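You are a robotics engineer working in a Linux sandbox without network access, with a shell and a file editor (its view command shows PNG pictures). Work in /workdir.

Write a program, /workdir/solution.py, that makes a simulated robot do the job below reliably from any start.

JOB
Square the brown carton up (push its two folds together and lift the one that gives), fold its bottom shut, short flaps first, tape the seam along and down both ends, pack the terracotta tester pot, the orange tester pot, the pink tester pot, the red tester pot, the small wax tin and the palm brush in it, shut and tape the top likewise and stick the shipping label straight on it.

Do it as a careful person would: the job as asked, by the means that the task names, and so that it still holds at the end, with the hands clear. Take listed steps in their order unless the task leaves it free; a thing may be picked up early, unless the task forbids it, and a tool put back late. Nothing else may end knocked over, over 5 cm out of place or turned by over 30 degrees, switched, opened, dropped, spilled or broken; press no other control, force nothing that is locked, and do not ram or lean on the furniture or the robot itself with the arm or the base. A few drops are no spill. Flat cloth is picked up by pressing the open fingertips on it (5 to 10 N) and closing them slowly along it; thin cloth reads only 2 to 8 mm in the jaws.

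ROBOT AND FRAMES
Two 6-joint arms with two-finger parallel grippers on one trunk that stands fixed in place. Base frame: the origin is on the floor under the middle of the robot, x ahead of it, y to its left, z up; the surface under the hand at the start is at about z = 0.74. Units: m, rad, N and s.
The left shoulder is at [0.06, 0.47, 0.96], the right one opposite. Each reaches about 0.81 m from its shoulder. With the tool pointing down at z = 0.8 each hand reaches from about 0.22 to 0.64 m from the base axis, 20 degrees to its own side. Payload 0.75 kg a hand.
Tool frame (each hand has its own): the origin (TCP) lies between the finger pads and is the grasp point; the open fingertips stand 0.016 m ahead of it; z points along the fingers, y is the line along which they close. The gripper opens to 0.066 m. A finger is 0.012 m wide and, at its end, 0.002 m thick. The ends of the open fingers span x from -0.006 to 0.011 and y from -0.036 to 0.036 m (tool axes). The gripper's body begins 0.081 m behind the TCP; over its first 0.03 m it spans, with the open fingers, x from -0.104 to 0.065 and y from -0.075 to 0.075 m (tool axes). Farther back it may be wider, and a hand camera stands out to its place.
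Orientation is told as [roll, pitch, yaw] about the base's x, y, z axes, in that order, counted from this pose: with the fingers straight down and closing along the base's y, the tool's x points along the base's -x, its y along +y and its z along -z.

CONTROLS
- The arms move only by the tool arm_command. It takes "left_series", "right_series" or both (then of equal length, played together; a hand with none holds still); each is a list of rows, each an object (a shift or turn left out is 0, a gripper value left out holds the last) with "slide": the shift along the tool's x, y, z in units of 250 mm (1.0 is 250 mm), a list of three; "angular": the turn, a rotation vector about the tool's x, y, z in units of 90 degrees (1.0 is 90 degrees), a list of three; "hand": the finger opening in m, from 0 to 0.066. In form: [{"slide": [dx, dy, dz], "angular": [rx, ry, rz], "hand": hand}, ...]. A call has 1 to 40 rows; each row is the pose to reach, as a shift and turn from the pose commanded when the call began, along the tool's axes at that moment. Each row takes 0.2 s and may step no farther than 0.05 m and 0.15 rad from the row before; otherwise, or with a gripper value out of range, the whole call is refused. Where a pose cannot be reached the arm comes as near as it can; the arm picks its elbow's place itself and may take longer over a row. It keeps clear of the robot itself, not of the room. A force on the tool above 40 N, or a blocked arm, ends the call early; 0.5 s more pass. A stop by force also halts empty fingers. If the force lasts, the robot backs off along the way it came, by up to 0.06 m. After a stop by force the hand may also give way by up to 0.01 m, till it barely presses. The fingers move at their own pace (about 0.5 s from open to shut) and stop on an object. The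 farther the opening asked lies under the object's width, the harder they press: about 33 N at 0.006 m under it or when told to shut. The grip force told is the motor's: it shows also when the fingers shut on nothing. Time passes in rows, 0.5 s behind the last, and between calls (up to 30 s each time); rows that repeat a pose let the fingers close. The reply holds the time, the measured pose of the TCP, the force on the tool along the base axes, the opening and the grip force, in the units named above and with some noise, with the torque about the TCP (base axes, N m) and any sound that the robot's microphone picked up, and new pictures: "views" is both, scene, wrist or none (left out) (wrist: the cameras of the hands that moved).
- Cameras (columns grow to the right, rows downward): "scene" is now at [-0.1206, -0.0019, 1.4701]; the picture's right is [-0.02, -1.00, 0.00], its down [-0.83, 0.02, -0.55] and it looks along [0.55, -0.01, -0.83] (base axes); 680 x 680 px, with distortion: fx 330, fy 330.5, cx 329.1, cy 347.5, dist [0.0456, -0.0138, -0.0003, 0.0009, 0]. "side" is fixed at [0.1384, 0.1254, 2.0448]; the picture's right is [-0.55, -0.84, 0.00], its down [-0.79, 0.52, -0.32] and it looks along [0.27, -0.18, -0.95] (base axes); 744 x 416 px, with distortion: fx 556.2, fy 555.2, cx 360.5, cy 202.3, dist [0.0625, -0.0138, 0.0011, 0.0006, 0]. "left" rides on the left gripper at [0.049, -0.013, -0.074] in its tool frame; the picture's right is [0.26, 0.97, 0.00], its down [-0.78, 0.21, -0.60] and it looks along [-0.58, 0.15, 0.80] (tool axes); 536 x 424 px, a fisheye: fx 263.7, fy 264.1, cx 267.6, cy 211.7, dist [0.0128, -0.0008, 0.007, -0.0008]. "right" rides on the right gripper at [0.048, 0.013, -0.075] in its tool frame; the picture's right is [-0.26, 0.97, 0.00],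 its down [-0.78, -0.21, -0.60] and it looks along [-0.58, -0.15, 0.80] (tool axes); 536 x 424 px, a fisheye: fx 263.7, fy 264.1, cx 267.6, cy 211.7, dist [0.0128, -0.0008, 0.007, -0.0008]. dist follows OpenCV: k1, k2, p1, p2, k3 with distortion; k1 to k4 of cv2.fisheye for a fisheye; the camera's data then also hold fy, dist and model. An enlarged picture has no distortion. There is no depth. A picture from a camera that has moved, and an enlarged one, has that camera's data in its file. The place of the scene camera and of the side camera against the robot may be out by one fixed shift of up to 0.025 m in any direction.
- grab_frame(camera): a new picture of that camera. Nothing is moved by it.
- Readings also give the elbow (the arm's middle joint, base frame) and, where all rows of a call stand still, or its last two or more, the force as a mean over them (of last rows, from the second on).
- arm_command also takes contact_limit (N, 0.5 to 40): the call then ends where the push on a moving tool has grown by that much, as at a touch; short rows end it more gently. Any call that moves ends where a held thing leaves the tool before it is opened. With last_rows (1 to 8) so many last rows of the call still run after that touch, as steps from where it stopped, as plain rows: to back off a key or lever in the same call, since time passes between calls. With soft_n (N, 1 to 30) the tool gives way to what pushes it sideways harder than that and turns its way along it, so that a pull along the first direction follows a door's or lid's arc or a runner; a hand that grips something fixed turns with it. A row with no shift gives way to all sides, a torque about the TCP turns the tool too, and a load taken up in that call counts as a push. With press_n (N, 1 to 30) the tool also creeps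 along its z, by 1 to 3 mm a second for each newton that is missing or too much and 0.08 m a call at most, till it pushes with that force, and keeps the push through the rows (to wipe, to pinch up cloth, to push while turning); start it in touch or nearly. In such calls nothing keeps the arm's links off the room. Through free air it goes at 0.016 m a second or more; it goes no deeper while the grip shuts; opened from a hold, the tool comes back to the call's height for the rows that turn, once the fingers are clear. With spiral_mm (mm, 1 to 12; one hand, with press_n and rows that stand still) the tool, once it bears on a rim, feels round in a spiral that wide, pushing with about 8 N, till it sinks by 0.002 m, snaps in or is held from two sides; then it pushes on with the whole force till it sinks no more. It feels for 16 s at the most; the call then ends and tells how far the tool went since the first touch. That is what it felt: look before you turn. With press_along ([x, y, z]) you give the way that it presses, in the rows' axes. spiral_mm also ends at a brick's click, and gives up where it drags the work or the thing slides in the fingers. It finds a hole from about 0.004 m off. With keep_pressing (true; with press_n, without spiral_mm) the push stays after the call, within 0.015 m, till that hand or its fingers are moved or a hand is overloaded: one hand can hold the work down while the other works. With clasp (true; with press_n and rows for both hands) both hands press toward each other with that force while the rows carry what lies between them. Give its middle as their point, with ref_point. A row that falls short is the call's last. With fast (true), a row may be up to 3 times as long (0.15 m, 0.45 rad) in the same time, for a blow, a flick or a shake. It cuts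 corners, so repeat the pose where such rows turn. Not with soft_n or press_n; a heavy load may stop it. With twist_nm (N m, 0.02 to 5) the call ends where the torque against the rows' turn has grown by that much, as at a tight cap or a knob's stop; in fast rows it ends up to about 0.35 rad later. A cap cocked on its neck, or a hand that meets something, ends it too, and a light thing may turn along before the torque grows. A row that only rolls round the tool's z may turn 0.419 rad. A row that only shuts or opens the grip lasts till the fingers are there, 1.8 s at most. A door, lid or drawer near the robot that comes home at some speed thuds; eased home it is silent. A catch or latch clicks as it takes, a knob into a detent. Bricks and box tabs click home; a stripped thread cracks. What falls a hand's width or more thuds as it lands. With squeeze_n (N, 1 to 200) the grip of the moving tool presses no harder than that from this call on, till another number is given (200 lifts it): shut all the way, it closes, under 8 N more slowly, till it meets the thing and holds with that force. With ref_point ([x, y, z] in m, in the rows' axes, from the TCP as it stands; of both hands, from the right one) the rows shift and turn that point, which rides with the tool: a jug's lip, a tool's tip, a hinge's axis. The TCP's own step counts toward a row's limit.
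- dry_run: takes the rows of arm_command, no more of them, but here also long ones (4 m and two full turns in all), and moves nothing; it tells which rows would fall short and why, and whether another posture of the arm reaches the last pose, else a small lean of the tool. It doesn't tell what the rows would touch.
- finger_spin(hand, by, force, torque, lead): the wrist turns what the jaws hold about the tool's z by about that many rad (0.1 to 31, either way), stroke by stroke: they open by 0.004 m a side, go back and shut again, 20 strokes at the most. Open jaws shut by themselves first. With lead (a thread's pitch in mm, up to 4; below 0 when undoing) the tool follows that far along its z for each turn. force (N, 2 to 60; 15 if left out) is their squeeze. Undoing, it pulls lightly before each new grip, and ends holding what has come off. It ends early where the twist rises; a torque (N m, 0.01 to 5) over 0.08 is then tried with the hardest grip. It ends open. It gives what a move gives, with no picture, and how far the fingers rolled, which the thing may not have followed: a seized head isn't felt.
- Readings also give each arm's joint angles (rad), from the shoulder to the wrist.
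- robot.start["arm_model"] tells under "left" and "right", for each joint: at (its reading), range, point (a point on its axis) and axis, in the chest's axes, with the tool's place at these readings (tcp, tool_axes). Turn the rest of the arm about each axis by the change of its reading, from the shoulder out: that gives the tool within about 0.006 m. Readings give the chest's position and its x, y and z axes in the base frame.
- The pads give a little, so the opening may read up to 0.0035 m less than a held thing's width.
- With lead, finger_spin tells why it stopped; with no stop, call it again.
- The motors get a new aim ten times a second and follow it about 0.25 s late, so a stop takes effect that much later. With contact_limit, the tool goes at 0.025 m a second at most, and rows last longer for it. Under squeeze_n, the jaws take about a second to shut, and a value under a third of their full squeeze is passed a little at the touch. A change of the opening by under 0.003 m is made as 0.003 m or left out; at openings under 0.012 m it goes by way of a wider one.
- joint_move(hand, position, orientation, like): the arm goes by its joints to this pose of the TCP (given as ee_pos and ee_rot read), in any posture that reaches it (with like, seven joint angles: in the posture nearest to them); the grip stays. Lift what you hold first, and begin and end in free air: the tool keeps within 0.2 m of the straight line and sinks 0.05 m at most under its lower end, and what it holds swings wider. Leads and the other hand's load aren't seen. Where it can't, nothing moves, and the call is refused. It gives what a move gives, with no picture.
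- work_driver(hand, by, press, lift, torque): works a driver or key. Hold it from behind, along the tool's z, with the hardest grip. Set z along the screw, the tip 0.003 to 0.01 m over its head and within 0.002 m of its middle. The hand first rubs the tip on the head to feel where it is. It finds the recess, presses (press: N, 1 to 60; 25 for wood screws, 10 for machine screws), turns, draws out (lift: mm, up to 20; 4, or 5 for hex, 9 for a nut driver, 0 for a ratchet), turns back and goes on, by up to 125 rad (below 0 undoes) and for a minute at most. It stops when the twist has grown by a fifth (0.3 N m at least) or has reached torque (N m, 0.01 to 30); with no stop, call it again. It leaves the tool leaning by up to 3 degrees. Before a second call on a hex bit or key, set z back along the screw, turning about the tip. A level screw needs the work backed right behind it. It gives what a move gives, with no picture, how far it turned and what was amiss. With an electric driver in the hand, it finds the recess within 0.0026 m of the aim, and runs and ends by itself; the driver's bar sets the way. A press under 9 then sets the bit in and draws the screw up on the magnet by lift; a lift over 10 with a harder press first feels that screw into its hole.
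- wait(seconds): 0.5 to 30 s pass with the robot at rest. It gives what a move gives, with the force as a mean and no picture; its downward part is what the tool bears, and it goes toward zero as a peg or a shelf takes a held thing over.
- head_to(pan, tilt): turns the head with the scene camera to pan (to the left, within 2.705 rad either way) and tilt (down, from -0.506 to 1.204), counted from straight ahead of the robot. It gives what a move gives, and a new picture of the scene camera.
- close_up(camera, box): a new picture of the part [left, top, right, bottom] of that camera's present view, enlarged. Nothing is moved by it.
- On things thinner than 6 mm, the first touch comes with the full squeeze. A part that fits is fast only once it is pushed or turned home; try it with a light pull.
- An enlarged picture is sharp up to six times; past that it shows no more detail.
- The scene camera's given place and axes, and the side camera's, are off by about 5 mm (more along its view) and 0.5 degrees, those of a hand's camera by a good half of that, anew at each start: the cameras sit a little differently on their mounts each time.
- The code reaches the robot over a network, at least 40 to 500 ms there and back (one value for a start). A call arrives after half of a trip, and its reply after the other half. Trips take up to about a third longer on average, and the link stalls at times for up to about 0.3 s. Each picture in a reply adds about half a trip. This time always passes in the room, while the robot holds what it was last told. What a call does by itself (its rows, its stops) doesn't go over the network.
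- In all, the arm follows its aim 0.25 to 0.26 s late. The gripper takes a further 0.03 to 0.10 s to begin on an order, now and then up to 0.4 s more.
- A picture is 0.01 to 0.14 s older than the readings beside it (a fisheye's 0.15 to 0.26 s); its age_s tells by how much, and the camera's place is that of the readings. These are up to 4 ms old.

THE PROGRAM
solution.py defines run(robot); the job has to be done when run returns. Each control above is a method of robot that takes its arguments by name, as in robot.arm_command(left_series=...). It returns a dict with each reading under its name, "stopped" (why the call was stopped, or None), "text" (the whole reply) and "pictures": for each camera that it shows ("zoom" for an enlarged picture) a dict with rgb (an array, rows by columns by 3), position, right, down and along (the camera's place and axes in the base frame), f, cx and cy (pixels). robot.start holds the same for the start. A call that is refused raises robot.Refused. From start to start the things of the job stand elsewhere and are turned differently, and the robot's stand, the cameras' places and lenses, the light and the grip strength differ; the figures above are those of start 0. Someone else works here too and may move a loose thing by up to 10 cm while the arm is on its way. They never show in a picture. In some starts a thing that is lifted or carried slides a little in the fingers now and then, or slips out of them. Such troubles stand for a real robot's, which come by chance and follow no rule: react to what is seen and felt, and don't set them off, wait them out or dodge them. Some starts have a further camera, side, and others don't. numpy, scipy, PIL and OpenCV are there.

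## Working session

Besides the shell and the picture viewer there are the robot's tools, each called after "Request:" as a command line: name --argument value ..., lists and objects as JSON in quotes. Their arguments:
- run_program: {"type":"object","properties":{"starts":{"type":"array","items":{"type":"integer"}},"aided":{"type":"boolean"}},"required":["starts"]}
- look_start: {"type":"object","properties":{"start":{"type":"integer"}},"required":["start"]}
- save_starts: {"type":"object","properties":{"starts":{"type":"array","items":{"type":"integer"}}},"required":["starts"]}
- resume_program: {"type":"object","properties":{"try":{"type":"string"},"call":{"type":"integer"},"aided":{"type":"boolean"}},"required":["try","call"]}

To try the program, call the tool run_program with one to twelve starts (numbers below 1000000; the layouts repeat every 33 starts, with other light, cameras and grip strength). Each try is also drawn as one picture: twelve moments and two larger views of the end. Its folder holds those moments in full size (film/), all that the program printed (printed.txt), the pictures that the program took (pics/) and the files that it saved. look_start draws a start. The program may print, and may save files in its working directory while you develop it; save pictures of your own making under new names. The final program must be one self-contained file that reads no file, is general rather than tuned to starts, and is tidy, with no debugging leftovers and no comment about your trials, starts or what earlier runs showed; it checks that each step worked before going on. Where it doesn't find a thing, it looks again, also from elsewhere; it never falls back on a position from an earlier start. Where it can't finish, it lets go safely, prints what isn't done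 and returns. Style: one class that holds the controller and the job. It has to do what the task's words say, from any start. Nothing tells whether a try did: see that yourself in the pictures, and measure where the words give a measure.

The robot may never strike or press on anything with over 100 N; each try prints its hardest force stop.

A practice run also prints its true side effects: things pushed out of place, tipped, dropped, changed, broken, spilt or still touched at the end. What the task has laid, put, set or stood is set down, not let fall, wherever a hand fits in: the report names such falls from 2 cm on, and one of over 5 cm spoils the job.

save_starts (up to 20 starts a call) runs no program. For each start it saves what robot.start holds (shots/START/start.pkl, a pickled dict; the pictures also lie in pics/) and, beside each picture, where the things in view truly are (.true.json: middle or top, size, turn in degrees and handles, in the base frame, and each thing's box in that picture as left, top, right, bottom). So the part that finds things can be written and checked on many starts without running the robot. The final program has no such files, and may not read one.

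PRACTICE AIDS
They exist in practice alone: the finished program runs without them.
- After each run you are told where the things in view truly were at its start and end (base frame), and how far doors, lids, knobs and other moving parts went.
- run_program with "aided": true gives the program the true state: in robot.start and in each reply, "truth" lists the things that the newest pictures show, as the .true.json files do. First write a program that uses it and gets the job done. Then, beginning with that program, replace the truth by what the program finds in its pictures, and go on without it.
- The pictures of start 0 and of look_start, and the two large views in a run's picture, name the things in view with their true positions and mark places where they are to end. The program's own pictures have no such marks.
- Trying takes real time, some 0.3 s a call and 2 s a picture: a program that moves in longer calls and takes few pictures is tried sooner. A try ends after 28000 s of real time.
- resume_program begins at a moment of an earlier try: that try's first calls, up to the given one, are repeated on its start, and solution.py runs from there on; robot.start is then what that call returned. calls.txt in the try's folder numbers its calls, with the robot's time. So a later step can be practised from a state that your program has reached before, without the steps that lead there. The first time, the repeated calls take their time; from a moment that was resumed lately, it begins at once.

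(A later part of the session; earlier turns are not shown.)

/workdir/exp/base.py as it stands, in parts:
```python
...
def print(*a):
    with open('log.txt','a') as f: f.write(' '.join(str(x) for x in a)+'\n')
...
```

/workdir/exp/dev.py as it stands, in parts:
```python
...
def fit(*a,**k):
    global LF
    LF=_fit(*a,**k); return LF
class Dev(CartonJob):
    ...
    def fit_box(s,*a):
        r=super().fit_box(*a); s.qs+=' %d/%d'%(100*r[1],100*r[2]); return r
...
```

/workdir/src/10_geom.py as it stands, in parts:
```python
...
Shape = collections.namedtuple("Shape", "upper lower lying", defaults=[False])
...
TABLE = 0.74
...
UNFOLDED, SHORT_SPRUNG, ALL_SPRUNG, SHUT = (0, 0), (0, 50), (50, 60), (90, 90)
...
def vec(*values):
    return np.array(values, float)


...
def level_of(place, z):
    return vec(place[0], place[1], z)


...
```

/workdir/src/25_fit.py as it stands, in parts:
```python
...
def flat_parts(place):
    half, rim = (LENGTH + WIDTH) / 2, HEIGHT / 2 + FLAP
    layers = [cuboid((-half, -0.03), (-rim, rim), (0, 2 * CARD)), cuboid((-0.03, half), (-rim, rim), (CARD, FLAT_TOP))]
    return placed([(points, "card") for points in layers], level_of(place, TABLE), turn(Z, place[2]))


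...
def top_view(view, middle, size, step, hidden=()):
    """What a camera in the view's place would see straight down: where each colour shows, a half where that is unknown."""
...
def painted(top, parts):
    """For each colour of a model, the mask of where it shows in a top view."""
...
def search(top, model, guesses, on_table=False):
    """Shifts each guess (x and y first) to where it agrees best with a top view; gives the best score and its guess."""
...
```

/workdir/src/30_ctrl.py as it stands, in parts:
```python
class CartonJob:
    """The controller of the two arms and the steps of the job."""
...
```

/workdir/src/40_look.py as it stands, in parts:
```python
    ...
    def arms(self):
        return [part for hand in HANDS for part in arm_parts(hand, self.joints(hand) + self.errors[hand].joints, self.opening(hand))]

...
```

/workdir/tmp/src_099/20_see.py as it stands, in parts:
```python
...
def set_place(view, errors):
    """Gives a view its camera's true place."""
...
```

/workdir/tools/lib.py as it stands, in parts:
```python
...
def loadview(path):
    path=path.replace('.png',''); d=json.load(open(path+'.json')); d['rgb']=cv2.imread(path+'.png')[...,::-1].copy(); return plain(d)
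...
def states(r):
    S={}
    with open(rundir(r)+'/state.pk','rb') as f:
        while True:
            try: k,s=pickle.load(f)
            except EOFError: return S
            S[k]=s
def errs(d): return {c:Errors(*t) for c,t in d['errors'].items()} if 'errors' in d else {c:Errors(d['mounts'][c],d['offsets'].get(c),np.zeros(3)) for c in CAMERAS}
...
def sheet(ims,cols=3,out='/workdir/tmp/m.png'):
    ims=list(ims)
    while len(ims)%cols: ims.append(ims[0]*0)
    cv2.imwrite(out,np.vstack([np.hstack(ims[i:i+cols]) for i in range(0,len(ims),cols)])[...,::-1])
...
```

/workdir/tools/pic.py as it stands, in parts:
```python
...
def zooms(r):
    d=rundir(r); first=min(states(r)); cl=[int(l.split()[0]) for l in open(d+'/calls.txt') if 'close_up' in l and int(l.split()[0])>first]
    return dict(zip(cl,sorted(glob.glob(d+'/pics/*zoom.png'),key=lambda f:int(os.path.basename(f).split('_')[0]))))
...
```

```bash
cd /workdir && cat src/20_see.py src/40_look.py
```

```text
# ---------------------------------------------------------------------- pictures
# A view is a picture's dict with two more entries: the camera's true place "p" and axes "R".

def project(view, points):
    c = (np.asarray(points, float) - view["p"]) @ view["R"]
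    k, model = view.get("dist"), view.get("model")
    if model == "fisheye":
        r = np.hypot(c[..., 0], c[..., 1]) + 1e-12
        t = np.arctan2(r, c[..., 2])
        x, y = (c[..., i] / r * t * (1 + k[0] * t ** 2 + k[1] * t ** 4 + k[2] * t ** 6 + k[3] * t ** 8) for i in (0, 1))
    else:
        x, y = (c[..., i] / np.maximum(c[..., 2], 1e-4) for i in (0, 1))
        if model:
            r2 = np.minimum(x * x + y * y, 2.5)
            g = 1 + k[0] * r2 + k[1] * r2 ** 2 + k[4] * r2 ** 3
            x, y = x * g + 2 * k[2] * x * y + k[3] * (r2 + 2 * x * x), y * g + k[2] * (r2 + 2 * y * y) + 2 * k[3] * x * y
    return np.stack([view["cx"] + view["f"] * x, view["cy"] + view.get("fy", view["f"]) * y], axis=-1)


def sample(image, uv):
    """The image's values at pixel places, not-a-number outside it."""
    uv = np.asarray(uv, np.float32)
    flat = uv.reshape(-1, 2)
    flat = np.pad(flat, ((0, -len(flat) % 256), (0, 0))).reshape(-1, 256, 2)
    values = cv2.remap(image, flat, None, cv2.INTER_LINEAR, borderValue=(np.nan,) * 4)
    return values.reshape(-1, *image.shape[2:])[:uv.size // 2].reshape(uv.shape[:-1] + image.shape[2:])


def level_grid(x0, x1, y0, y1, z, step):
    xs, ys = np.meshgrid(np.arange(x0, x1, step), np.arange(y0, y1, step), indexing="ij")
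    return np.stack([xs, ys, np.full_like(xs, z)], axis=-1)


def smooth(view):
    if "smooth" not in view:
        view["smooth"] = cv2.GaussianBlur(view["rgb"].astype(np.float32), (0, 0), 0.7)
    return view["smooth"]


def edge_normals(view, points, along, outward):
    """Pixel places of points on edges, and the picture's directions across these edges."""
    uv = project(view, points)
    normals = (project(view, points + 0.001 * along) - uv)[:, ::-1] * [1, -1]
    normals /= np.linalg.norm(normals, axis=1, keepdims=True) + 1e-9
    side = np.einsum("ij,ij->i", project(view, points + 0.001 * outward) - uv, normals)
    return uv, normals * np.where(side < 0, -1, 1)[:, None]


def peaks(strength, steps):
    """For each row: where it is greatest, between the steps, and how great."""
    rows = np.arange(len(strength))
    best = np.clip(strength.argmax(axis=1), 2, strength.shape[1] - 3)
    near = np.clip(strength[rows[:, None], best[:, None] + np.arange(-2, 3)], 0, None) ** 2 + 1e-9
    return (near * steps[best[:, None] + np.arange(-2, 3)]).sum(axis=1) / near.sum(axis=1), strength[rows, best]


def flat_outline():
    """Points round the flat carton: two that may show as its outline from behind, the one that does from before it, and the way out."""
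    half, rim, rows = (LENGTH + WIDTH) / 2, HEIGHT / 2 + FLAP, []
    for side in (-1, 1):
        for d in np.r_[0.012 - half:-0.04:0.006, -0.016:half - 0.006:0.006]:
            long = (d, side * rim, CARD if d < -0.03 else FLAT_TOP)
            short = (d, side * (rim - 0.004), 2 * CARD + 0.035 * (d + half)) if d < -0.03 else long
            rows.append((long, short, (np.nan,) * 3, (0, side, 0)))
        for w in np.r_[-0.12:-0.058:0.006, -0.042:0.043:0.006, 0.06:0.121:0.006]:
            top = vec(side * (half - SLOT / 2 * (abs(w) > HEIGHT / 2)), w, FLAT_TOP if side > 0 else 2 * CARD)
            rows.append((top, top, top - 2 * CARD * Z, (side, 0, 0)))
    return np.array(rows).transpose(1, 0, 2)


def flat_edges(view, place, reach):
    """Matches the flat carton's outline: points in its own axes, the pixels found for them, the edges' normals."""
    (long, short, foot, outward), axes, middle = flat_outline(), turn(Z, place[2]), level_of(place, TABLE)
    eye = (view["p"] - middle) @ axes
    beyond = [np.sum((edge - eye) * outward, axis=1, keepdims=True) / (eye[2] - edge[:, 2:]) for edge in (long, short)]
    own = np.where(beyond[0] < 0, foot, np.where(beyond[0] > beyond[1], long, short))
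    sharp = np.isfinite(own[:, 2])
    own[~sharp] = long[~sharp]
    uv, normals = edge_normals(view, middle + own @ axes.T, np.cross(Z, outward) @ axes.T, outward @ axes.T)
    steps = np.arange(-reach - 2, reach + 2.01, 0.5)
    tone = sample(smooth(view), uv[:, None] + steps[None, :, None] * normals[:, None]) / view["table"]
    warm, light = tone[..., 0] - tone[..., 2], tone.sum(axis=-1)
    fall = np.nan_to_num(warm[:, :-4] - warm[:, 4:], nan=-1)
    fall[~(light[:, 4:] > 0.4 * light[:, :-4])] = -1
    across, strength = peaks(fall, steps[2:-2])
    good = (strength > 0.14) & (sharp | (reach > 12))
    return own[good], (uv + across[:, None] * normals)[good], normals[good]


def table_colour(view):
    """The bare table's colour: the commonest one on the part of it before the robot."""
    colours = sample(smooth(view), project(view, level_grid(0.25, 0.68, -0.72, 0.2, TABLE, 0.006))).reshape(-1, 3)
    colours = colours[np.isfinite(colours).all(axis=1)]
    light = colours.sum(axis=1)
    colours = colours[light > 0.5 * np.median(light)]
    warm = (colours[:, 0] - colours[:, 2]) / (colours.sum(axis=1) + 20)
    return np.median(colours[warm < np.percentile(warm, 35)], axis=0)


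def true_pose(hand, q, errors):
    p, R = arm_chain(hand, q + errors.joints)[:2]
    return p + errors.base, R


def corrected(hand, q, errors, p, R):
    """The true pose of something that rides on a hand and is read at a pose."""
    (read_p, read_R), (true_p, true_R) = arm_chain(hand, q)[:2], true_pose(hand, q, errors)
    return true_p + true_R @ read_R.T @ (p - read_p), true_R @ read_R.T @ R


def set_place(view, errors):
    """Gives a view its camera's true place."""
    camera = view["camera"]
    u, _, v = np.linalg.svd(np.array([view["right"], view["down"], view["along"]]).T)
    p, R = view["position"] + u @ v @ errors[camera].seat[:3], u @ v @ Rotation.from_rotvec(errors[camera].seat[3:]).as_matrix()
    view["p"], view["R"] = corrected(camera, view["q"], errors[camera], p, R) if camera in HANDS else (p, R)
    return view


def finger_edges(view, errors, reach):
    """Matches the ends of the open fingers in their hand's picture: tool points, pixels found, normals."""
    own, along, outward = [], [], []
    for side in (-1, 1):
        corners = FINGER_END * [1, side, 1]
        for a, b, count in ((corners[0], corners[1], 8), (corners[2], corners[3], 4), (corners[3], corners[4], 8)):
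            own += [a + t * (b - a) for t in np.linspace(0.15, 0.85, count)]
            along += [unit(b - a)] * count
            outward += [unit((a + b) / 2 - corners.mean(axis=0))] * count
    p, R = true_pose(view["camera"], view["q"], errors[view["camera"]])
    uv, normals = edge_normals(view, p + np.array(own) @ R.T, np.array(along) @ R.T, np.array(outward) @ R.T)
    steps = np.arange(-reach - 2, reach + 2.01, 0.5)
    light = sample(smooth(view), uv[:, None] + steps[None, :, None] * normals[:, None]).sum(axis=-1)
    across, strength = peaks(np.nan_to_num(light[:, 4:] - light[:, :-4]) * (light[:, :-4] < 200), steps[2:-2])
    good = strength > 70
    return np.array(own)[good], (uv + across[:, None] * normals)[good], normals[good]


def calibrate(views, place):
    """Fits the flat carton's place and the errors of the arms and the cameras to the carton's and the fingers' edges."""
    arm = [0.002, 0.002, 0.003] + [0.005] * 3 + [0.04, 0.01, 0.012, 0.07, 0.05, 0.06] + [0.004, 0.004, 0.002]
    spread = np.array([0.03, 0.03, 3] + arm * 2 + [0.02] * 3 + [0.009] * 3)
    on_hands = [view for view in views if view["camera"] in HANDS]

    def unpack(x):
        errors = {camera: Errors(*np.split(part, (6, 12))) for camera, part in zip(CAMERAS, np.split(x[3:], (15, 30)))}
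        for view in views:
            set_place(view, errors)
        return place + x[:3], errors

    def misses(x):
        at, errors = unpack(x)
        frames = [(level_of(at, TABLE), turn(Z, at[2]))] * len(views)
        frames += [true_pose(view["camera"], view["q"], errors[view["camera"]]) for view in on_hands]
        return [np.einsum("ij,ij->i", project(view, p + own @ R.T) - found, normals)
                for view, (p, R), (own, found, normals) in zip(views + on_hands, frames, matches)]

    def cost(x):
        miss = np.concatenate(misses(x)) / tolerance
        return np.r_[np.sign(miss) * tolerance * np.sqrt(np.log1p(miss ** 2)), 3 * x / spread]

    x = np.zeros(len(spread))
    for reach in (50, 35, 18, 8, 4):
        at, errors = unpack(x)
        matches = [flat_edges(view, at, reach) for view in views] + [finger_edges(view, errors, min(reach, 14)) for view in on_hands]
        tolerance = reach / (2 if reach > 20 else 4)
        x = least_squares(cost, x, x_scale=spread, max_nfev=12).x
    if np.median([np.sum(np.abs(miss) < 1.5) for miss in misses(x)[:len(views)]]) < 60:
        raise RuntimeError("the cameras don't agree on the flat carton")
    return unpack(x)

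    # ------------------------------------------------------------------ looking

    def view_of(self, camera, picture):
        view = dict(picture, camera=camera, q=self.joints(camera) if camera in HANDS else None, table=self.tables.get(camera))
        return set_place(view, self.errors)

    def look(self, camera):
        return self.view_of(camera, self.call("grab_frame", camera=camera)["pictures"][camera])

    def look_close(self, point, size):
        """An enlarged scene picture, about size wide at the point."""
        lens = set_place(self.lens, self.errors)
        middle, half = project(lens, point), lens["f"] * size / 2 / ((point - lens["p"]) @ lens["R"][:, 2])
        box = np.clip(np.r_[middle - half, middle + half], 0, lens["rgb"].shape[0]).astype(int)
        return self.view_of("scene", self.call("close_up", camera="scene", box=box.tolist())["pictures"]["zoom"])

    def turn_head(self, pan, tilt):
        self.lens = self.view_of("scene", self.call("head_to", pan=pan, tilt=tilt)["pictures"]["scene"])
        self.lens["table"] = self.tables.setdefault("scene", table_colour(self.lens))
        return self.lens

    def park(self, *hands, over=()):
        self.swing({hand: [PARKED[hand]] for hand in hands or HANDS}, OPEN, over=over)

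    def survey_poses(self, hand, middle, count):
        """Poses, as unlike each other as can be, from which the hand's camera sees the flat carton."""
        found = []
        for toward, tilt, roll in itertools.product(range(0, 360, 20), (5, 20, 35, 50), range(0, 360, 20)):
            sight = slant(heading(toward), tilt)
            R = frame(sight, heading(roll)) @ turn(Y, 22)
            p = middle - 0.36 * sight - R @ HAND_CAMERA
            wrist = p - WRIST_TO_TCP * R[:, 2]
            q = (postures(hand, p, R) + [None])[0]
            if p[2] > 0.88 and 0.25 < p[0] < 0.56 and 0.18 < wrist[0] < 0.56 and joint_margin(q) > 0.25 and q[4] > 0.37:
                if abs(q[3]) < 1.3 and abs(q[5]) < 2.2 and abs(wrist[1] + SHOULDER[hand][1]) > 0.3:
                    found.append((q * [2, 2, 2, 1, 1.5, 0.7], (p, R)))
        spots = np.array([spot for spot, _ in found])
        chosen = [int(np.linalg.norm(spots - spots.mean(axis=0), axis=1).argmin())]
        while len(chosen) < count:
            chosen.append(int(np.linalg.norm(spots[:, None] - spots[chosen], axis=2).min(axis=1).argmax()))
        return [found[k][1] for k in sorted(chosen, key=lambda k: spots[k][5])]

    def survey(self):
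        """Finds the flat carton and calibrates the arms and the cameras on it."""
        self.park()
        for pan, tilt in ((HEAD_PAN, HEAD_TILT), (0.2, 1.0), (-0.6, 0.9)):
            self.flat = find_flat(self.turn_head(pan, tilt), self.arms())
            if self.flat is not None:
                break
        else:
            raise RuntimeError("the flat carton is not to be seen")
        if pan != HEAD_PAN:
            self.turn_head(HEAD_PAN, HEAD_TILT)
        views = [self.find_flat()]
        place = self.flat
        for hand in HANDS:
            for goal in self.survey_poses(hand, level_of(place, TABLE), 6):
                self.swing({hand: [goal]})
                views.append(self.look(hand))
            self.tables[hand] = np.median([table_colour(view) for view in views[-6:]], axis=0)
            self.park(hand)
        self.check_flat()
        self.flat, errors = calibrate([dict(view, table=table_colour(view)) for view in views], place)
        for hand in HANDS:
            self.q[hand] = self.q[hand] + errors[hand].joints - self.errors[hand].joints
        self.errors = errors
        self.aim = {hand: self.pose_at(hand, self.q[hand]) for hand in HANDS}

    # ------------------------------------------------------------------ finding things

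    def arms(self):
        return [part for hand in HANDS for part in arm_parts(hand, self.joints(hand) + self.errors[hand].joints, self.opening(hand))]

    def hiding(self):
        """What hides parts of the table."""
        return self.arms() + self.box

    def find_flat(self):
        for size in (0.62, 1.3):
            view = self.look_close(level_of(self.flat, TABLE), size)
            place = find_flat(view, self.arms())
            if place is not None:
                self.flat = place
                return view
        raise RuntimeError("the flat carton is not to be seen")

    def check_flat(self):
        before = self.flat
        self.find_flat()
        if np.abs((self.flat - before) * (1, 1, 0.003)).max() > 0.004:
            raise RuntimeError("the flat carton was moved")

    def table_views(self, z):
        """Top views, at a level, of the table's left and right parts."""
        return [top_view(self.look_close(middle, 0.8), middle, 0.7, 0.002, self.hiding()) for middle in (vec(0.5, 0.08, z), vec(0.5, -0.5, z))]

    def searches(self, z, *hands):
        """Top views of the table: first the scene camera's, then one by one those from the hands' cameras."""
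        yield self.table_views(z)
        for hand, place in LOOKOUTS:
            if hand in hands:
                middle = level_of(place, z)
                self.swing({hand: [looking(middle, bearing(middle - SHOULDER[hand]), 25, 0.33)]}, OPEN, over=self.hurdles())
                view = self.look(hand)
                self.park(hand, over=self.hurdles())
                yield [top_view(view, middle, 0.5, 0.002, self.box)]

    def seek(self, tops, model, others, size, least=0.45, on_table=True):
        """Looks closely at the likeliest places of a model on the table till it fits at one, which is struck off. Gives the fit and its view."""
        def likeliest(top):
            return search(top, model, [np.r_[top["grid"].mean(axis=(0, 1))[:2], other] for other in others], on_table)

        def without(top, place):
            free = sum(painted(top, model(place)).values()) == 0
            return dict(top, seen={colour: seen * free for colour, seen in top["seen"].items()})

        view, left = tops[0]["view"], tops
        for _ in range(4):
            score, guess = max(map(likeliest, left), key=lambda entry: entry[0])
            if score + 0.1 < least:
                break
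            middle = level_of(guess, tops[0]["grid"][0, 0, 2])
            source = (view, self.box) if view["camera"] in HANDS else (self.look_close(middle, max(1.2 * size, 0.3)), self.hiding())
            close = top_view(source[0], middle, size, size / 300, source[1])
            found, quality = fit([close], model, guess, (0.01, 0.01, 1.8 / size)[:len(guess)])
            if quality > least:
                tops[:] = [without(top, found) for top in tops]
                return found, close
            left = [without(top, guess) for top in left]
        return None, None

    def find_gun(self):
        """Finds the tape gun; its heading holds only where the handle is seen."""
        def model(place):
            return gun_parts(*gun_pose(place))

        for tops in self.searches(GUN_LEVEL, "right"):
            found, top = self.seek(tops, model, range(-180, 180, 10), 0.42, on_table=False)
            if found is not None and agreement(top, model(found)[:1]) > 0.4:
                self.gun = found
                return
        raise RuntimeError("the tape gun is not to be seen")

    def find_label(self):
        for tops in self.searches(LABEL_LEVEL, "left"):
            found = self.seek(tops, feeder_parts, range(-80, 91, 10), 0.26, 0.55)[0]
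            if found is not None:
                self.label = found
                return
        raise RuntimeError("the label is not to be seen")

    def spot_thing(self, tops, name, missing):
        """Notes a thing like the named one that shows in top views, standing or lying, and strikes it off the missing ones."""
        def model(place):
            return thing_parts(name, place, tops[0]["view"]["p"])

        may_lie = self.upset and THINGS[name].height > THINGS[name].width
        place, top = self.seek(tops, model, [()] + list(range(0, 360, 30)) * may_lie, 0.14)
        if place is not None:
            if name in PAINTS:
                paint = np.median(top["tones"][painted(top, model(place))["paint"] * top["seen"]["paint"] > 0], axis=0)
                name = min(set(missing) & set(PAINTS), key=lambda name: np.linalg.norm(paint[1:] - PAINTS[name]))
            missing.remove(name)
            self.things[name] = place

    def find_things(self):
        """Finds the things that are still to be packed; one that the box hides is taken to be where it was last seen."""
        missing = [name for name in THINGS if name not in self.packed]
        for tops in self.searches(TABLE + 0.04, *HANDS):
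            for name in list(missing):
                self.spot_thing(tops, name, missing)
            if set(missing) <= set(self.things):
                return
        name = next(name for name in missing if name not in self.things)
        if name != self.slipped:
            self.upset = True
            raise RuntimeError(f"the {name} is not to be seen")
        print(f"The {name} slipped into the box.")
        self.packed.append(name)

    def confirm(self, hand, name, model, guess, level, size):
        """Fits a model anew to the picture of a hand that is over it."""
        top = top_view(self.look(hand), level_of(guess, level), size, size / 330)
        place, quality = fit([top], model, guess, (0.01, 0.01, 1.6 / size)[:len(guess)], (12, 8, 6, 4, 3, 2))
        if quality < 0.35 or np.linalg.norm((place - guess)[:2]) > 0.015:
            raise RuntimeError(f"the {name} is not where it was")
        return place

    def fit_box(self, shape, size):
        """Fits the box in a shape near where it was, or searches a picture that is over 0.5 m wide for it first."""
        height = WIDTH / 2 + CARD if shape.lying else HEIGHT / 2 + (FLAP if shape.lower == 0 else 0.001)

        def pose(x):
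            return level_of(x, TABLE + height * cos(x[3] * shape.lying)), turn(Z, x[2]) @ turn(X, 90 * shape.lying)

        def model(x):
            return placed(carton_parts(x[3], x[4:], [shape.lower] * 4), *pose(x))

        middle = level_of(self.rim, TABLE + 1.4 * height)
        hidden, guess = self.arms() + gun_parts(*gun_pose(self.gun)), np.r_[middle[:2], bearing(self.axis), 0, shape.upper * 2]
        view = self.look_close(middle, size)
        if size > 0.5:
            turns = [guess + yaw * np.eye(8)[2] for yaw in range(-48, 49, 6)]
            guess = search(top_view(view, middle, size, 0.004, hidden), model, turns)[1]
        top = top_view(view, level_of(guess, middle[2]), 0.5, 0.0012, hidden)
        x, quality = fit([top], model, guess, [0.02, 0.02, 10, 15 if shape.lying else 3] + [1 if angle == 90 else 8 for angle in shape.upper * 2],
                         (16, 12, 8, 8, 6, 4, 4, 3, 2, 2))
        rim = level_of(x, TABLE + height + (not shape.lying) * HEIGHT / 2)
        quality -= max(abs(x[6] - shape.upper[0]) - 25, 0) / 100
        return Found(shape, quality, shape_doubt(top, shape, *pose(x)), rim, heading(x[2]), x[3], model(x))

    def find_box(self, *shapes):
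        """Finds the box; gives the first shape where that fits well in the expected place, else the one that fits best."""
        found = self.fit_box(shapes[0], 0.5)
        if found.quality < 0.8 or np.linalg.norm((found.rim - self.rim)[:2]) > 0.025 or found.axis @ self.axis < cos(10):
            found = max([found] + [self.fit_box(shape, 0.8) for shape in shapes],
                        key=lambda entry: entry.quality - 2 * entry.doubt * (len(shapes) > 1))
        if found.quality < 0.7:
            raise RuntimeError("the carton isn't as it should be")
        self.rim, self.axis, self.skew, self.box = found.rim, found.axis, found.skew, found.parts
        return found.shape
```

```bash
cd /workdir && cat src/30_ctrl.py src/70_job.py
```

```text
class CartonJob:
    """The controller of the two arms and the steps of the job."""

    def __init__(self, robot):
        self.robot = robot
        self.now = robot.start
        self.errors = dict.fromkeys(CAMERAS, Errors(np.zeros(6), np.zeros(6), np.zeros(3)))
        self.aim = {hand: self.pose(hand) for hand in HANDS}
        self.sent = dict(self.aim)
        self.q = {hand: self.joints(hand) for hand in HANDS}
        self.way = {hand: np.zeros(6) for hand in HANDS}
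        self.push = {hand: np.zeros(3) for hand in HANDS}
        self.trim = {hand: np.zeros(3) for hand in HANDS}
        self.contact, self.felt = dict.fromkeys(HANDS, TIP), np.zeros(3)
        self.heard, self.tables, self.lens = [], {}, None
        self.things, self.packed, self.box, self.filled = {}, [], [], np.zeros(len(PLACES))
        self.carried, self.slipped, self.upset = None, None, False
        self.gun, self.gun_home, self.gun_away, self.in_hand = None, None, False, None
        self.flat = self.label = self.rim = self.axis = self.skew = None

    # ------------------------------------------------------------------ moving

    def call(self, name, **arguments):
        reply = getattr(self.robot, name)(**arguments)
        if "left_ee_pos" in reply:
            self.now = reply
        for line in reply["text"].splitlines():
            self.heard += line[7:].split(", ") if line.startswith("heard: ") else []
        return reply

    def take_hold(self):
        """Commands each hand to where it is, so that the commanded pose is known."""
        for hand in HANDS:
            self.start_afresh(hand)
            self.set_joints(hand)

    def start_afresh(self, hand):
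        self.aim[hand], self.sent[hand] = self.pose(hand), self.read_pose(hand)
        self.q[hand] = self.joints(hand) + self.errors[hand].joints
        self.way[hand], self.push[hand], self.trim[hand] = np.zeros(6), np.zeros(3), np.zeros(3)

    def joints(self, hand):
        return np.delete(self.now[hand + "_joint angles"], 2) * JOINT_SIGN[hand]

    def read_pose(self, hand):
        angles = self.now[hand + "_ee_rot"]
        return vec(*self.now[hand + "_ee_pos"]), Rotation.from_euler("xyz", angles).as_matrix() @ TOOL_DOWN

    def pose(self, hand):
        """Where the TCP truly is."""
        return corrected(hand, self.joints(hand), self.errors[hand], *self.read_pose(hand))

    def pose_at(self, hand, q):
        p, R = arm_chain(hand, q)[:2]
        return p + self.errors[hand].base, R

    def postures(self, hand, p, R):
        return postures(hand, p - self.errors[hand].base, R)

    def opening(self, hand):
        return self.now[hand + "_opening"]

    def held_back(self, hand):
        """How far the tool's working point rests from where it was sent."""
        (p, R), (aim_p, aim_R) = self.pose(hand), self.aim[hand]
        return p - aim_p + (R - aim_R) @ self.contact[hand]

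    def rows_for(self, paths, speed, spin):
        """Cuts the hands' waypoints (place, axes, opening, push; None keeps) into rows that are played together."""
        rows = {hand: [] for hand in paths}
        at = {hand: (*self.aim[hand], None, self.push[hand]) for hand in paths}
        for points in zip(*paths.values()):
            legs, count = {}, 1
            for hand, point in zip(paths, points):
                p, R, opening, push = (*point, None, None)[:4]
                p = at[hand][0] if p is None else np.asarray(p, float)
                R = at[hand][1] if R is None else R
                push = at[hand][3] if push is None else push + np.zeros(3)
                legs[hand] = (p - at[hand][0], rotvec(at[hand][1].T @ R), opening, push - at[hand][3])
                count = max(count, np.linalg.norm(legs[hand][0]) / min(0.2 * speed, 0.034),
                            np.linalg.norm(legs[hand][1]) / min(0.2 * spin, 0.105), np.linalg.norm(legs[hand][3]) / 2)
            count = int(np.ceil(count - 1e-6))
            for hand, (shift, twist, opening, more) in legs.items():
                p, R, _, push = at[hand]
                rows[hand] += [(p + t * shift, R @ Rotation.from_rotvec(t * twist).as_matrix(), opening, push + t * more)
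                               for t in np.linspace(0, 1, count + 1)[1:]]
                at[hand] = rows[hand][-1]
        return rows

    def led_rows(self, hand, rows):
        """The rows, each with the pose to command so that the lagging joints arrive there, the joints' way and their angles."""
        q, way, led = self.q[hand], self.way[hand], []
        for p, R, opening, push, *given in rows:
            nxt = given[0] if given else eased_joints(hand, p + self.trim[hand] - self.errors[hand].base, R, q)
            if joint_margin(nxt) < min(0.01, joint_margin(q)):
                raise RuntimeError(f"the {hand} hand can't reach {np.round(p, 3)}")
            way, q = np.clip(way + (nxt - q) / 0.002, -1, 1), nxt
            ask = q - self.errors[hand].joints - joint_lag(hand, q, way, -push, self.contact[hand])
            led.append(Row(arm_chain(hand, ask)[:2], (p, R), opening, push, way, q))
        return led

    def short_rows(self, led):
        """Splits the rows that step farther than the robot allows."""
        short = {hand: [] for hand in led}
        for rows in zip(*led.values()):
            froms = [short[hand][-1].sent if short[hand] else self.sent[hand] for hand in led]
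            count = int(max(steps_between(start, row.sent, 0.048, 0.145) for start, row in zip(froms, rows))) + 1
            for hand, start, row in zip(led, froms, rows):
                short[hand] += [row._replace(sent=between(start, row.sent, t)) for t in np.linspace(0, 1, count + 1)[1:]]
        return short

    def play(self, rows, **options):
        """Sends the rows; raises where the robot stops short."""
        led = self.short_rows({hand: self.led_rows(hand, rows[hand]) for hand in rows})
        while any(led.values()):
            count = min([40] + [k for hand in led for k, row in enumerate(led[hand][:40])
                                if np.linalg.norm(rotvec(self.sent[hand][1].T @ row.sent[1])) > 2.8])
            series = {}
            for hand in led:
                p, R = self.sent[hand]
                series[hand + "_series"] = [
                    {"slide": (R.T @ (row.sent[0] - p) / 0.25).tolist(), "angular": (rotvec(R.T @ row.sent[1]) / (np.pi / 2)).tolist(),
                     **({} if row.opening is None else {"hand": float(row.opening)})} for row in led[hand][:count]]
            reply = self.call("arm_command", **series, **options)
            for hand in led:
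                self.sent[hand], self.aim[hand], _, self.push[hand], self.way[hand], self.q[hand] = led[hand][:count][-1]
                del led[hand][:count]
            short = [hand for hand in led if f"{hand} hand out of reach" in reply["text"]
                     and steps_between(self.pose(hand), self.aim[hand], 0.015, 0.08) > 1]
            if reply["stopped"] or short:
                for hand in short or HANDS:
                    self.start_afresh(hand)
                raise RuntimeError(reply["stopped"] or f"the {short[0]} hand fell short")

    def follow(self, paths, speed=0.15, spin=0.5, rest=0, **options):
        rows = self.rows_for(paths, speed, spin)
        self.play({hand: series + series[-1:] * rest for hand, series in rows.items()}, **options)

    def make_up(self, hand):
        """From now on commands a hand farther by as much as it rests short."""
        self.trim[hand] = np.clip(self.trim[hand] - np.clip(self.held_back(hand), -0.01, 0.01), -0.02, 0.02)
        self.follow({hand: [(None, None)]}, rest=1)

    def ease(self, hand):
        self.trim[hand] = np.zeros(3)
        self.felt = self.felt * (hand == "left")

    def move(self, hand, p=None, R=None, opening=None, push=None, **options):
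        self.follow({hand: [(p, R, opening, push)]}, **options)

    def shift(self, hand, by, **options):
        self.move(hand, self.aim[hand][0] + by, **options)

    def grip(self, hand, opening, **options):
        self.move(hand, opening=opening, rest=2, **options)

    def posture_for(self, hand, path):
        """The joint angles at a path's first waypoint from which the arm follows it best, and how well."""
        rated = [(min(path_margin(hand, q, path), 0.3) - 0.01 * np.abs(q - self.q[hand]).sum(), q)
                 for q in self.postures(hand, *path[0][:2])]
        return max(rated, key=lambda entry: entry[0], default=(-1.0, None))

    def best_of(self, hand, paths):
        return max(paths, key=lambda path: self.posture_for(hand, path)[0])

    def raised(self, hand, q, lift):
        """The arm's joints changed so that the TCP is straight above; where that is out of reach, raised at the shoulder."""
        p, R = self.pose_at(hand, q)
        goal, higher = p + lift * Z, q - 2 * lift * np.eye(6)[1]
        for _ in range(3):
            for posture in self.postures(hand, goal, R)[:1]:
                higher = np.r_[posture[:3], q[3:]]
            goal = goal - level_of(self.pose_at(hand, higher)[0] - p, 0)
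        return higher if joint_margin(higher) > 0.01 else q

    def swing(self, paths, opening=None, speed=0.2, over=()):
        """Takes hands through free air, and over blocks, to the first waypoints of their paths, evenly in their joints."""
        for hand, path in paths.items():
            start, end = self.q[hand], self.posture_for(hand, path)[1]
            if joint_margin(end) < 0.01:
                raise RuntimeError(f"the {hand} hand can't reach {np.round(path[0][0], 3)}")
            steps = np.linspace(start, end, int(np.abs(end - start).max() / 0.08) + 2)
            poses = [self.pose_at(hand, q) for q in steps]
            sunk = np.linspace(poses[0][0][2], poses[-1][0][2], len(steps)) - [p[2] for p, _ in poses]
            lifts = np.maximum(sunk, maximum_filter1d([lift_over(*pose, over) for pose in poses], 3))
            steps = [self.raised(hand, q, lift) for q, lift in zip(steps, lifts)] + [end]
            self.lead_joints(hand, steps[int(lifts[0] == 0):len(lifts) + int(lifts[-1] > 0)], opening, speed)
            self.set_joints(hand)

    def lead_joints(self, hand, steps, opening=None, speed=0.2, spin=0.6):
        """Leads an arm through joint angles; the forearm doesn't roll while the wrist passes its straight posture."""
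        self.ease(hand)
        steps = np.array([self.q[hand], *steps])
        bend = steps[:, 4] - self.errors[hand].joints[4]
        if bend[0] * bend[-1] < 0:
            straight = np.abs(bend) < 0.2
            straight[[0, -1]] = False
            roll = np.interp(0, *(column[np.argsort(bend)] for column in (bend, steps[:, 3])))
            steps[straight, 5] += steps[straight, 3] - roll
            steps[straight, 3] = roll
        rows = []
        for start, end in zip(steps, steps[1:]):
            count = max(steps_between(arm_chain(hand, start), arm_chain(hand, end), min(0.2 * speed, 0.034), min(0.2 * spin, 0.105)),
                        np.abs(end - start).max() / 0.2)
            rows += [(*self.pose_at(hand, q), opening, self.push[hand], q) for q in np.linspace(start, end, int(count) + 2)[1:]]
        self.play({hand: rows})

    def set_joints(self, hand):
        """Ends the drift that rows gather, by a joint move to the pose that is commanded already."""
        p, R = self.sent[hand]
        try:
            self.call("joint_move", hand=hand, position=p.tolist(),
                      like=np.insert((self.q[hand] - self.errors[hand].joints) * JOINT_SIGN[hand], 2, 0).tolist(),
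                      orientation=Rotation.from_matrix(R @ TOOL_DOWN).as_euler("xyz").tolist())
        except self.robot.Refused:
            self.q[hand] = min(self.postures(hand, *self.aim[hand]), key=lambda q: np.abs(q - self.joints(hand)).sum(), default=self.q[hand])

    def approach(self, paths, opening=None, over=(), **options):
        """Swings to the paths' first waypoints and follows the others."""
        self.swing(paths, opening, over=over)
        self.follow({hand: path[1:] for hand, path in paths.items()}, **options)

    # ------------------------------------------------------------------ the job

    def put_back(self, hand, name, place, R):
        """Sets a carried thing down where it was taken from; notes one that slipped out over the box."""
        self.upset = True
        if self.opening(hand) > 0.02:
            self.shift(hand, lift_over(*self.aim[hand], self.box_ground()) * Z, speed=0.08)
            self.put(hand, name, place, R)
        elif clearance(level_of(self.aim[hand][0], TABLE)[None], self.box_ground()) < 0.05:
            self.slipped = name
        self.carried = None

    def set_down(self, hand):
        if hand == "right" and self.in_hand and self.opening(hand) > 0.01:
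            if abs(self.aim[hand][1][2] @ self.in_hand[1][2]) < 0.7:
                self.raise_gun()
            self.put_gun_back()
        elif self.carried and self.carried[0] == hand:
            self.put_back(*self.carried)

    def let_go(self, hand):
        """Sets down what a hand holds and takes it clear."""
        self.attempt(self.set_down, hand, hands=())
        self.contact[hand] = TIP
        self.in_hand = None if hand == "right" else self.in_hand
        self.ease(hand)
        p, R = self.aim[hand]
        clear = p - 0.06 * max(0.7 + R[2, 2], 0) * R[:, 2]
        for goal in (clear + 0.01 * Z, level_of(clear, max(p[2], 0.96))):
            with contextlib.suppress(RuntimeError):
                self.move(hand, goal, opening=min(self.opening(hand) + 0.008, OPEN), push=0, speed=0.08, squeeze_n=200)
        self.park(hand)

    def attempt(self, step, *arguments, hands=HANDS, tries=3):
        """Runs a step; after a trouble the hands let go and it begins anew."""
        for left in range(tries)[::-1]:
            try:
                return step(*arguments)
            except RuntimeError as trouble:
                if not left:
                    raise
                print(f"{trouble}; trying again")
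                for hand in hands:
                    self.let_go(hand)

    def look_round(self):
        self.survey()
        self.find_gun()
        self.gun_home = self.gun
        self.find_label()

    def square_up(self, pokes):
        tube, opened = Shape(UNFOLDED, 0, True), False
        if self.rim is not None:
            with contextlib.suppress(RuntimeError):
                opened = self.find_box(tube) and self.skew < 75
        if not opened:
            self.rim, self.box = None, []
            self.make_room()
            self.open_carton(next(pokes))
        elif self.skew > 12:
            self.reopen_carton()
        self.find_box(tube)
        if abs(self.skew) > 12:
            raise RuntimeError("the carton didn't stay square")

    def in_work_place(self):
        return np.linalg.norm((self.rim - WORK)[:2]) / 0.025 + abs(bearing(self.axis) - WORK[2]) / 12 < 1.2

    def set_upright(self, lower):
        """Brings the carton into the work place with its open end up: onto its lower flaps, or over its side onto its shut bottom."""
        shapes = [Shape(SHUT, 0)] * (lower == 90) + [Shape(UNFOLDED, lower, True), Shape(UNFOLDED, lower)]
        expected = 0
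        for _ in range(6):
            shape = self.find_box(shapes[expected], *shapes[:expected], *shapes[expected + 1:])
            if shape == shapes[-1] and self.in_work_place():
                return
            if shape.upper == SHUT:
                self.lay_down()
            else:
                self.stand_up(shape)
            self.park()
            expected = min(shapes.index(shape) + 1, len(shapes) - 1)
        raise RuntimeError("the carton doesn't stand in the work place")

    def shut(self, lower):
        """Folds the upper flaps, or presses those down that are folded already, and leaves the left hand on the seam."""
        if self.find_box(*(Shape(upper, lower) for upper in (UNFOLDED, SHORT_SPRUNG, ALL_SPRUNG, SHUT))).upper in (UNFOLDED, SHORT_SPRUNG):
            self.fold_short_flaps()
            self.fold_long_flaps()
        else:
            self.swing({"left": [reaching("left", self.on_box(-0.2, 0, 0.08), 70)], "right": [self.over_seam(-0.01, 0.09)]}, OPEN)
        self.press_seam()
        self.hold_seam()
        self.park("right")
        self.find_box(Shape(SHUT, lower))

    def begin_taping(self, lower):
        """Starts a strip; the left hand presses on the seam anew where a stop of the robot has ended its push."""
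        if not self.push["left"].any():
            self.follow({"left": [self.left_on_seam(-0.04, 0.02), self.left_on_seam(-0.04, 0.003, -12 * Z)]}, speed=0.05)
        self.find_box(Shape(SHUT, lower))
        self.take_gun()
        self.start_strip()

    def tape(self, lower):
        """Lays a strip over the held seam, and another one where that isn't whole."""
        for again in range(4):
            if again:
                self.attempt(self.shut, lower)
            try:
                self.attempt(self.begin_taping, lower, hands=["right"])
                self.finish_strip()
            except RuntimeError as trouble:
                print(trouble)
                self.let_go("left")
            self.let_go("right")
            self.attempt(self.tidy_gun, hands=["right"], tries=4)
            if self.strip_whole():
                return
        raise RuntimeError("the tape doesn't lie as it should")

    def pack_things(self):
        for _ in range(4 * len(THINGS)):
            self.park()
            shape = self.find_box(Shape(UNFOLDED, 90))
            if not self.in_work_place():
                self.stand_up(shape)
                continue
            self.find_things()
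            if not self.things:
                return
            self.pack(next(name for name in THINGS if name in self.things))
        raise RuntimeError("a thing stays out of the right hand's reach")

    def steps(self):
        attempt = self.attempt
        return {"finding the carton, the tape gun and the label": [self.take_hold, lambda: attempt(self.look_round)],
                "squaring the carton up": [lambda: attempt(self.square_up, itertools.cycle((0.009, 0.0105, 0.0075, 0.012)), tries=8)],
                "folding the bottom shut": [lambda: attempt(self.set_upright, 0), lambda: attempt(self.shut, 0)],
                "taping the bottom": [lambda: self.tape(0)],
                "packing": [lambda: attempt(self.set_upright, 90), lambda: attempt(self.pack_things, tries=8)],
                "shutting the top": [lambda: attempt(self.shut, 90)],
                "taping the top": [lambda: self.tape(90)],
                "labelling": [lambda: attempt(self.stick_label)]}

    def work(self):
        steps = self.steps()
        try:
            for name in list(steps):
                for part in steps[name]:
                    part()
                del steps[name]
            print("The carton is packed, taped and labelled.")
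        except (RuntimeError, self.robot.Refused) as trouble:
            print(f"Stopped, as {trouble}. Not done: {'; '.join(steps)}.")
            for hand in HANDS:
                with contextlib.suppress(RuntimeError, self.robot.Refused):
                    self.let_go(hand)
```

```bash
cd /workdir && cat tools/lib.py | head -60; cat > tmp/l.py <<'E'
from tools.pic import *
r='148_46'; S=states(r); z=zooms(r)
print(sorted(S)[-12:], sorted(z)[-8:])
n=max(k for k in S if k<=191)
d=pickle.loads(S[n]); b=CartonJob.__new__(CartonJob); b.__dict__.update(d); b.errors=errs(d)
b.joints=lambda h:d['q'][h]-b.errors[h].joints; b.opening=lambda h:.066
print(d['tables'], d['flat'])
ims=[]
for k in (191,192):
    v=loadview(z[k]); v['camera']='scene'; v['q']=None; set_place(v,b.errors); v['table']=d['tables']['scene']
    hidden=b.arms()
    middle = vec(0.5, -0.2, TABLE + 0.01)
    top=top_view(v, middle, 1.2, 0.005, hidden)
    score, place = search(top, flat_parts, [vec(*middle[:2], yaw) for yaw in range(-180, 0, 5)])
    t2=top_view(v, level_of(place, middle[2]), 0.52, 0.0013, hidden)
    p2, quality = fit([t2], flat_parts, place, (0.02, 0.02, 8))
    print(score,place,p2,quality)
    for t,p in ((top,place),(t2,p2)):
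        m=painted(t,flat_parts(p))['card']
        im=np.stack([t['seen']['card']*255,m*120,np.clip(t['tones'][...,0]*100,0,255)*0],-1).astype(np.uint8)
        ims.append(cv2.resize(im[::-1,::-1],(400,400)))
    ims.append(cv2.resize(v['rgb'],(400,400)))
sheet(ims,3)
E
./py tmp/l.py
```

```text
import glob,json,pickle,sys,os,time
for f in sorted(glob.glob('/workdir/src/[0-8]*.py')): pass
exec(''.join(open(f).read() for f in sorted(glob.glob('/workdir/src/[0-8]*.py'))))
np.set_printoptions(precision=3,suppress=True,linewidth=170)
def plain(pic):
    v=dict(pic); v['p']=np.array(pic['position'],float); u,_,w=np.linalg.svd(np.array([pic['right'],pic['down'],pic['along']],float).T); v['R']=u@w; return v
def loadview(path):
    path=path.replace('.png',''); d=json.load(open(path+'.json')); d['rgb']=cv2.imread(path+'.png')[...,::-1].copy(); return plain(d)
def truth(s):
    T={}
    for f in sorted(glob.glob(f'/workdir/shots/{s}/pics/*.true.json')):
        for t in json.load(open(f))['things']: T[t['name'].replace('brown carton ','')]=t
    return T
def rundir(r):
    r=str(r).split('_'); return glob.glob(f'/workdir/runs/{int(r[0]):03d}_'+('start'+r[1] if len(r)>1 else '*'))[0]
def states(r):
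    S={}
    with open(rundir(r)+'/state.pk','rb') as f:
        while True:
            try: k,s=pickle.load(f)
            except EOFError: return S
            S[k]=s
def errs(d): return {c:Errors(*t) for c,t in d['errors'].items()} if 'errors' in d else {c:Errors(d['mounts'][c],d['offsets'].get(c),np.zeros(3)) for c in CAMERAS}
def runview(r,name,st,table=None):
    v=loadview(glob.glob(rundir(r)+f'/pics/*{name}*.png')[0]); v['camera']='scene'; v['q']=None
    set_place(v,errs(st)); v['table']=table if table is not None else table_colour(v); return v
def overlay(v,parts,mid,size,px=500,hidden=()):
    top=top_view(v,mid,size,size/px,hidden); im=np.nan_to_num(sample(v['rgb'].astype(np.float32),project(v,top['grid'])))
    im=(255*(im/255)**.75*np.where(top['known'],1,.6)[...,None]).astype(np.uint8)
    for c,m in painted(top,parts).items():
        e=(m-cv2.erode(m,np.ones((3,3))))>0; im[e]=(0,255,255) if c!='any' else (0,255,0)
    return np.ascontiguousarray(im[:px,:px][::-1,::-1])
def sheet(ims,cols=3,out='/workdir/tmp/m.png'):
    ims=list(ims)
    while len(ims)%cols: ims.append(ims[0]*0)
    cv2.imwrite(out,np.vstack([np.hstack(ims[i:i+cols]) for i in range(0,len(ims),cols)])[...,::-1])
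def runtruth(r):
    T={}
    with open(rundir(r)+'/truth.pk','rb') as f:
        while True:
            try: n,t=pickle.load(f)
            except EOFError: return T
            for k,v in t.items(): T.setdefault(k,v)
def truths(r):
    T={}
    with open(rundir(r)+'/truth.pk','rb') as f:
        while True:
            try: n,t=pickle.load(f)
            except EOFError: return T
            T[n]=t
NAMES={'terracotta pot':'terracotta tester pot','orange pot':'orange tester pot','pink pot':'pink tester pot','red pot':'red tester pot','wax tin':'small wax tin','palm brush':'palm brush'}
def surveyviews(r):
    d=rundir(r); s=int(d.split('start')[1]); st=pickle.load(open(f'/workdir/shots/{s}/start.pkl','rb')); V=[]
    z=sorted(glob.glob(d+'/pics/*zoom.png')); v=loadview(z[0]); v.update(camera='scene',q=None); V.append(v)
    for h in HANDS:
        p0,R0=arm_chain(h,np.delete(st[h+'_joint angles'],2)*JOINT_SIGN[h])[:2]; c=plain(st['pictures'][h])
        p0,R0=vec(*st[h+'_ee_pos']),Rotation.from_euler('xyz',st[h+'_ee_rot']).as_matrix()@TOOL_DOWN
        mR=R0.T@c['R']; mp=R0.T@(c['p']-p0)
        for f in [f for f in sorted(glob.glob(d+f'/pics/*_{h}.png')) if z[0]<f<z[1]]:
            v=loadview(f); R=v['R']@mR.T; v.update(camera=h,q=postures(h,v['p']-R@mp,R)[0]); V.append(v)
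[259, 260, 261, 262, 263, 264, 265, 266, 267, 268, 269, 270] [231, 232, 241, 242, 251, 252, 261, 262]
{'scene': array([85.613, 87.963, 89.817], dtype=float32), 'left': array([93.752, 93.883, 94.089], dtype=float32), 'right': array([82.778, 83.401, 84.342], dtype=float32)} [  0.417  -0.261 -96.938]
0.7127429 [  0.405  -0.26  -90.   ] [  0.402  -0.258 -87.924] 0.59459174
0.693651 [  0.405  -0.26  -90.   ] [  0.402  -0.258 -88.058] 0.5705467
```

View /workdir/tmp/m.png

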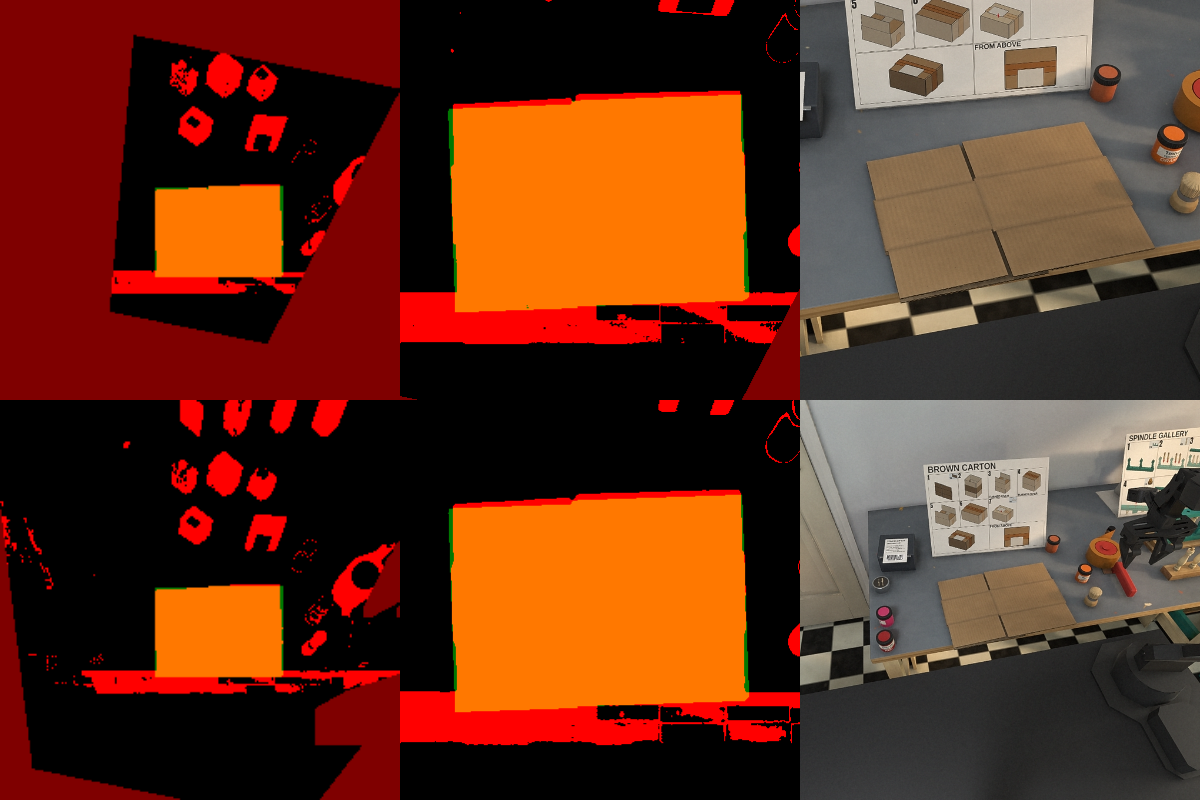

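```bash
cd /workdir && cat > tmp/k.py <<'E'
from tools.pic import *
import sys
def setup(r,n):
    S=states(r); z=zooms(r); k=max(k for k in S if k<n)
    d=pickle.loads(S[k]); b=CartonJob.__new__(CartonJob); b.__dict__.update(d); b.errors=errs(d)
    b.joints=lambda h:d['q'][h]-b.errors[h].joints; b.opening=lambda h:.066
    v=loadview(z[n]); v['camera']='scene'; v['q']=None; set_place(v,b.errors); v['table']=d['tables']['scene']
    b.look_close=lambda *a:v
    return b,v
def tonepic(t,px=400):
    w=np.clip(t['tones'][...,1]/0.35,0,1)*t['known']
    return cv2.resize(cv2.applyColorMap((w*255).astype(np.uint8),cv2.COLORMAP_TURBO)[::-1,::-1,::-1],(px,px))
if __name__=='__main__':
    ims=[]
    for r,n,shape in (('148_36',247,Shape(UNFOLDED,0)),):
        b,v=setup(r,n)
        f=b.fit_box(shape,0.5); print(f[:6])
        t=top_view(v,level_of(f.rim,TABLE+.18),.5,.0012,b.arms())
        m=painted(t,f.parts)['card']
        ims+=[cv2.resize(v['rgb'],(400,400)),cv2.resize(np.stack([t['seen']['card']*255,m*120,m*0],-1).astype(np.uint8)[::-1,::-1],(400,400)),tonepic(t)]
    b,v=setup('148_46',191)
    t=top_view(v,vec(.4,-.26,.75),.52,.0013,b.arms())
    ims+=[cv2.resize(v['rgb'],(400,400)),cv2.resize(np.stack([t['seen']['card']*255]*3,-1).astype(np.uint8)[::-1,::-1],(400,400)),tonepic(t)]
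    sheet(ims,3)
E
./py tmp/k.py
```

```text
(Shape(upper=(0, 0), lower=0, lying=False), np.float32(0.7569251), np.float64(0.29019350506393793), array([ 0.399, -0.19 ,  0.922]), array([ 0.569, -0.822,  0.   ]), np.float64(0.5213944182386704))
```

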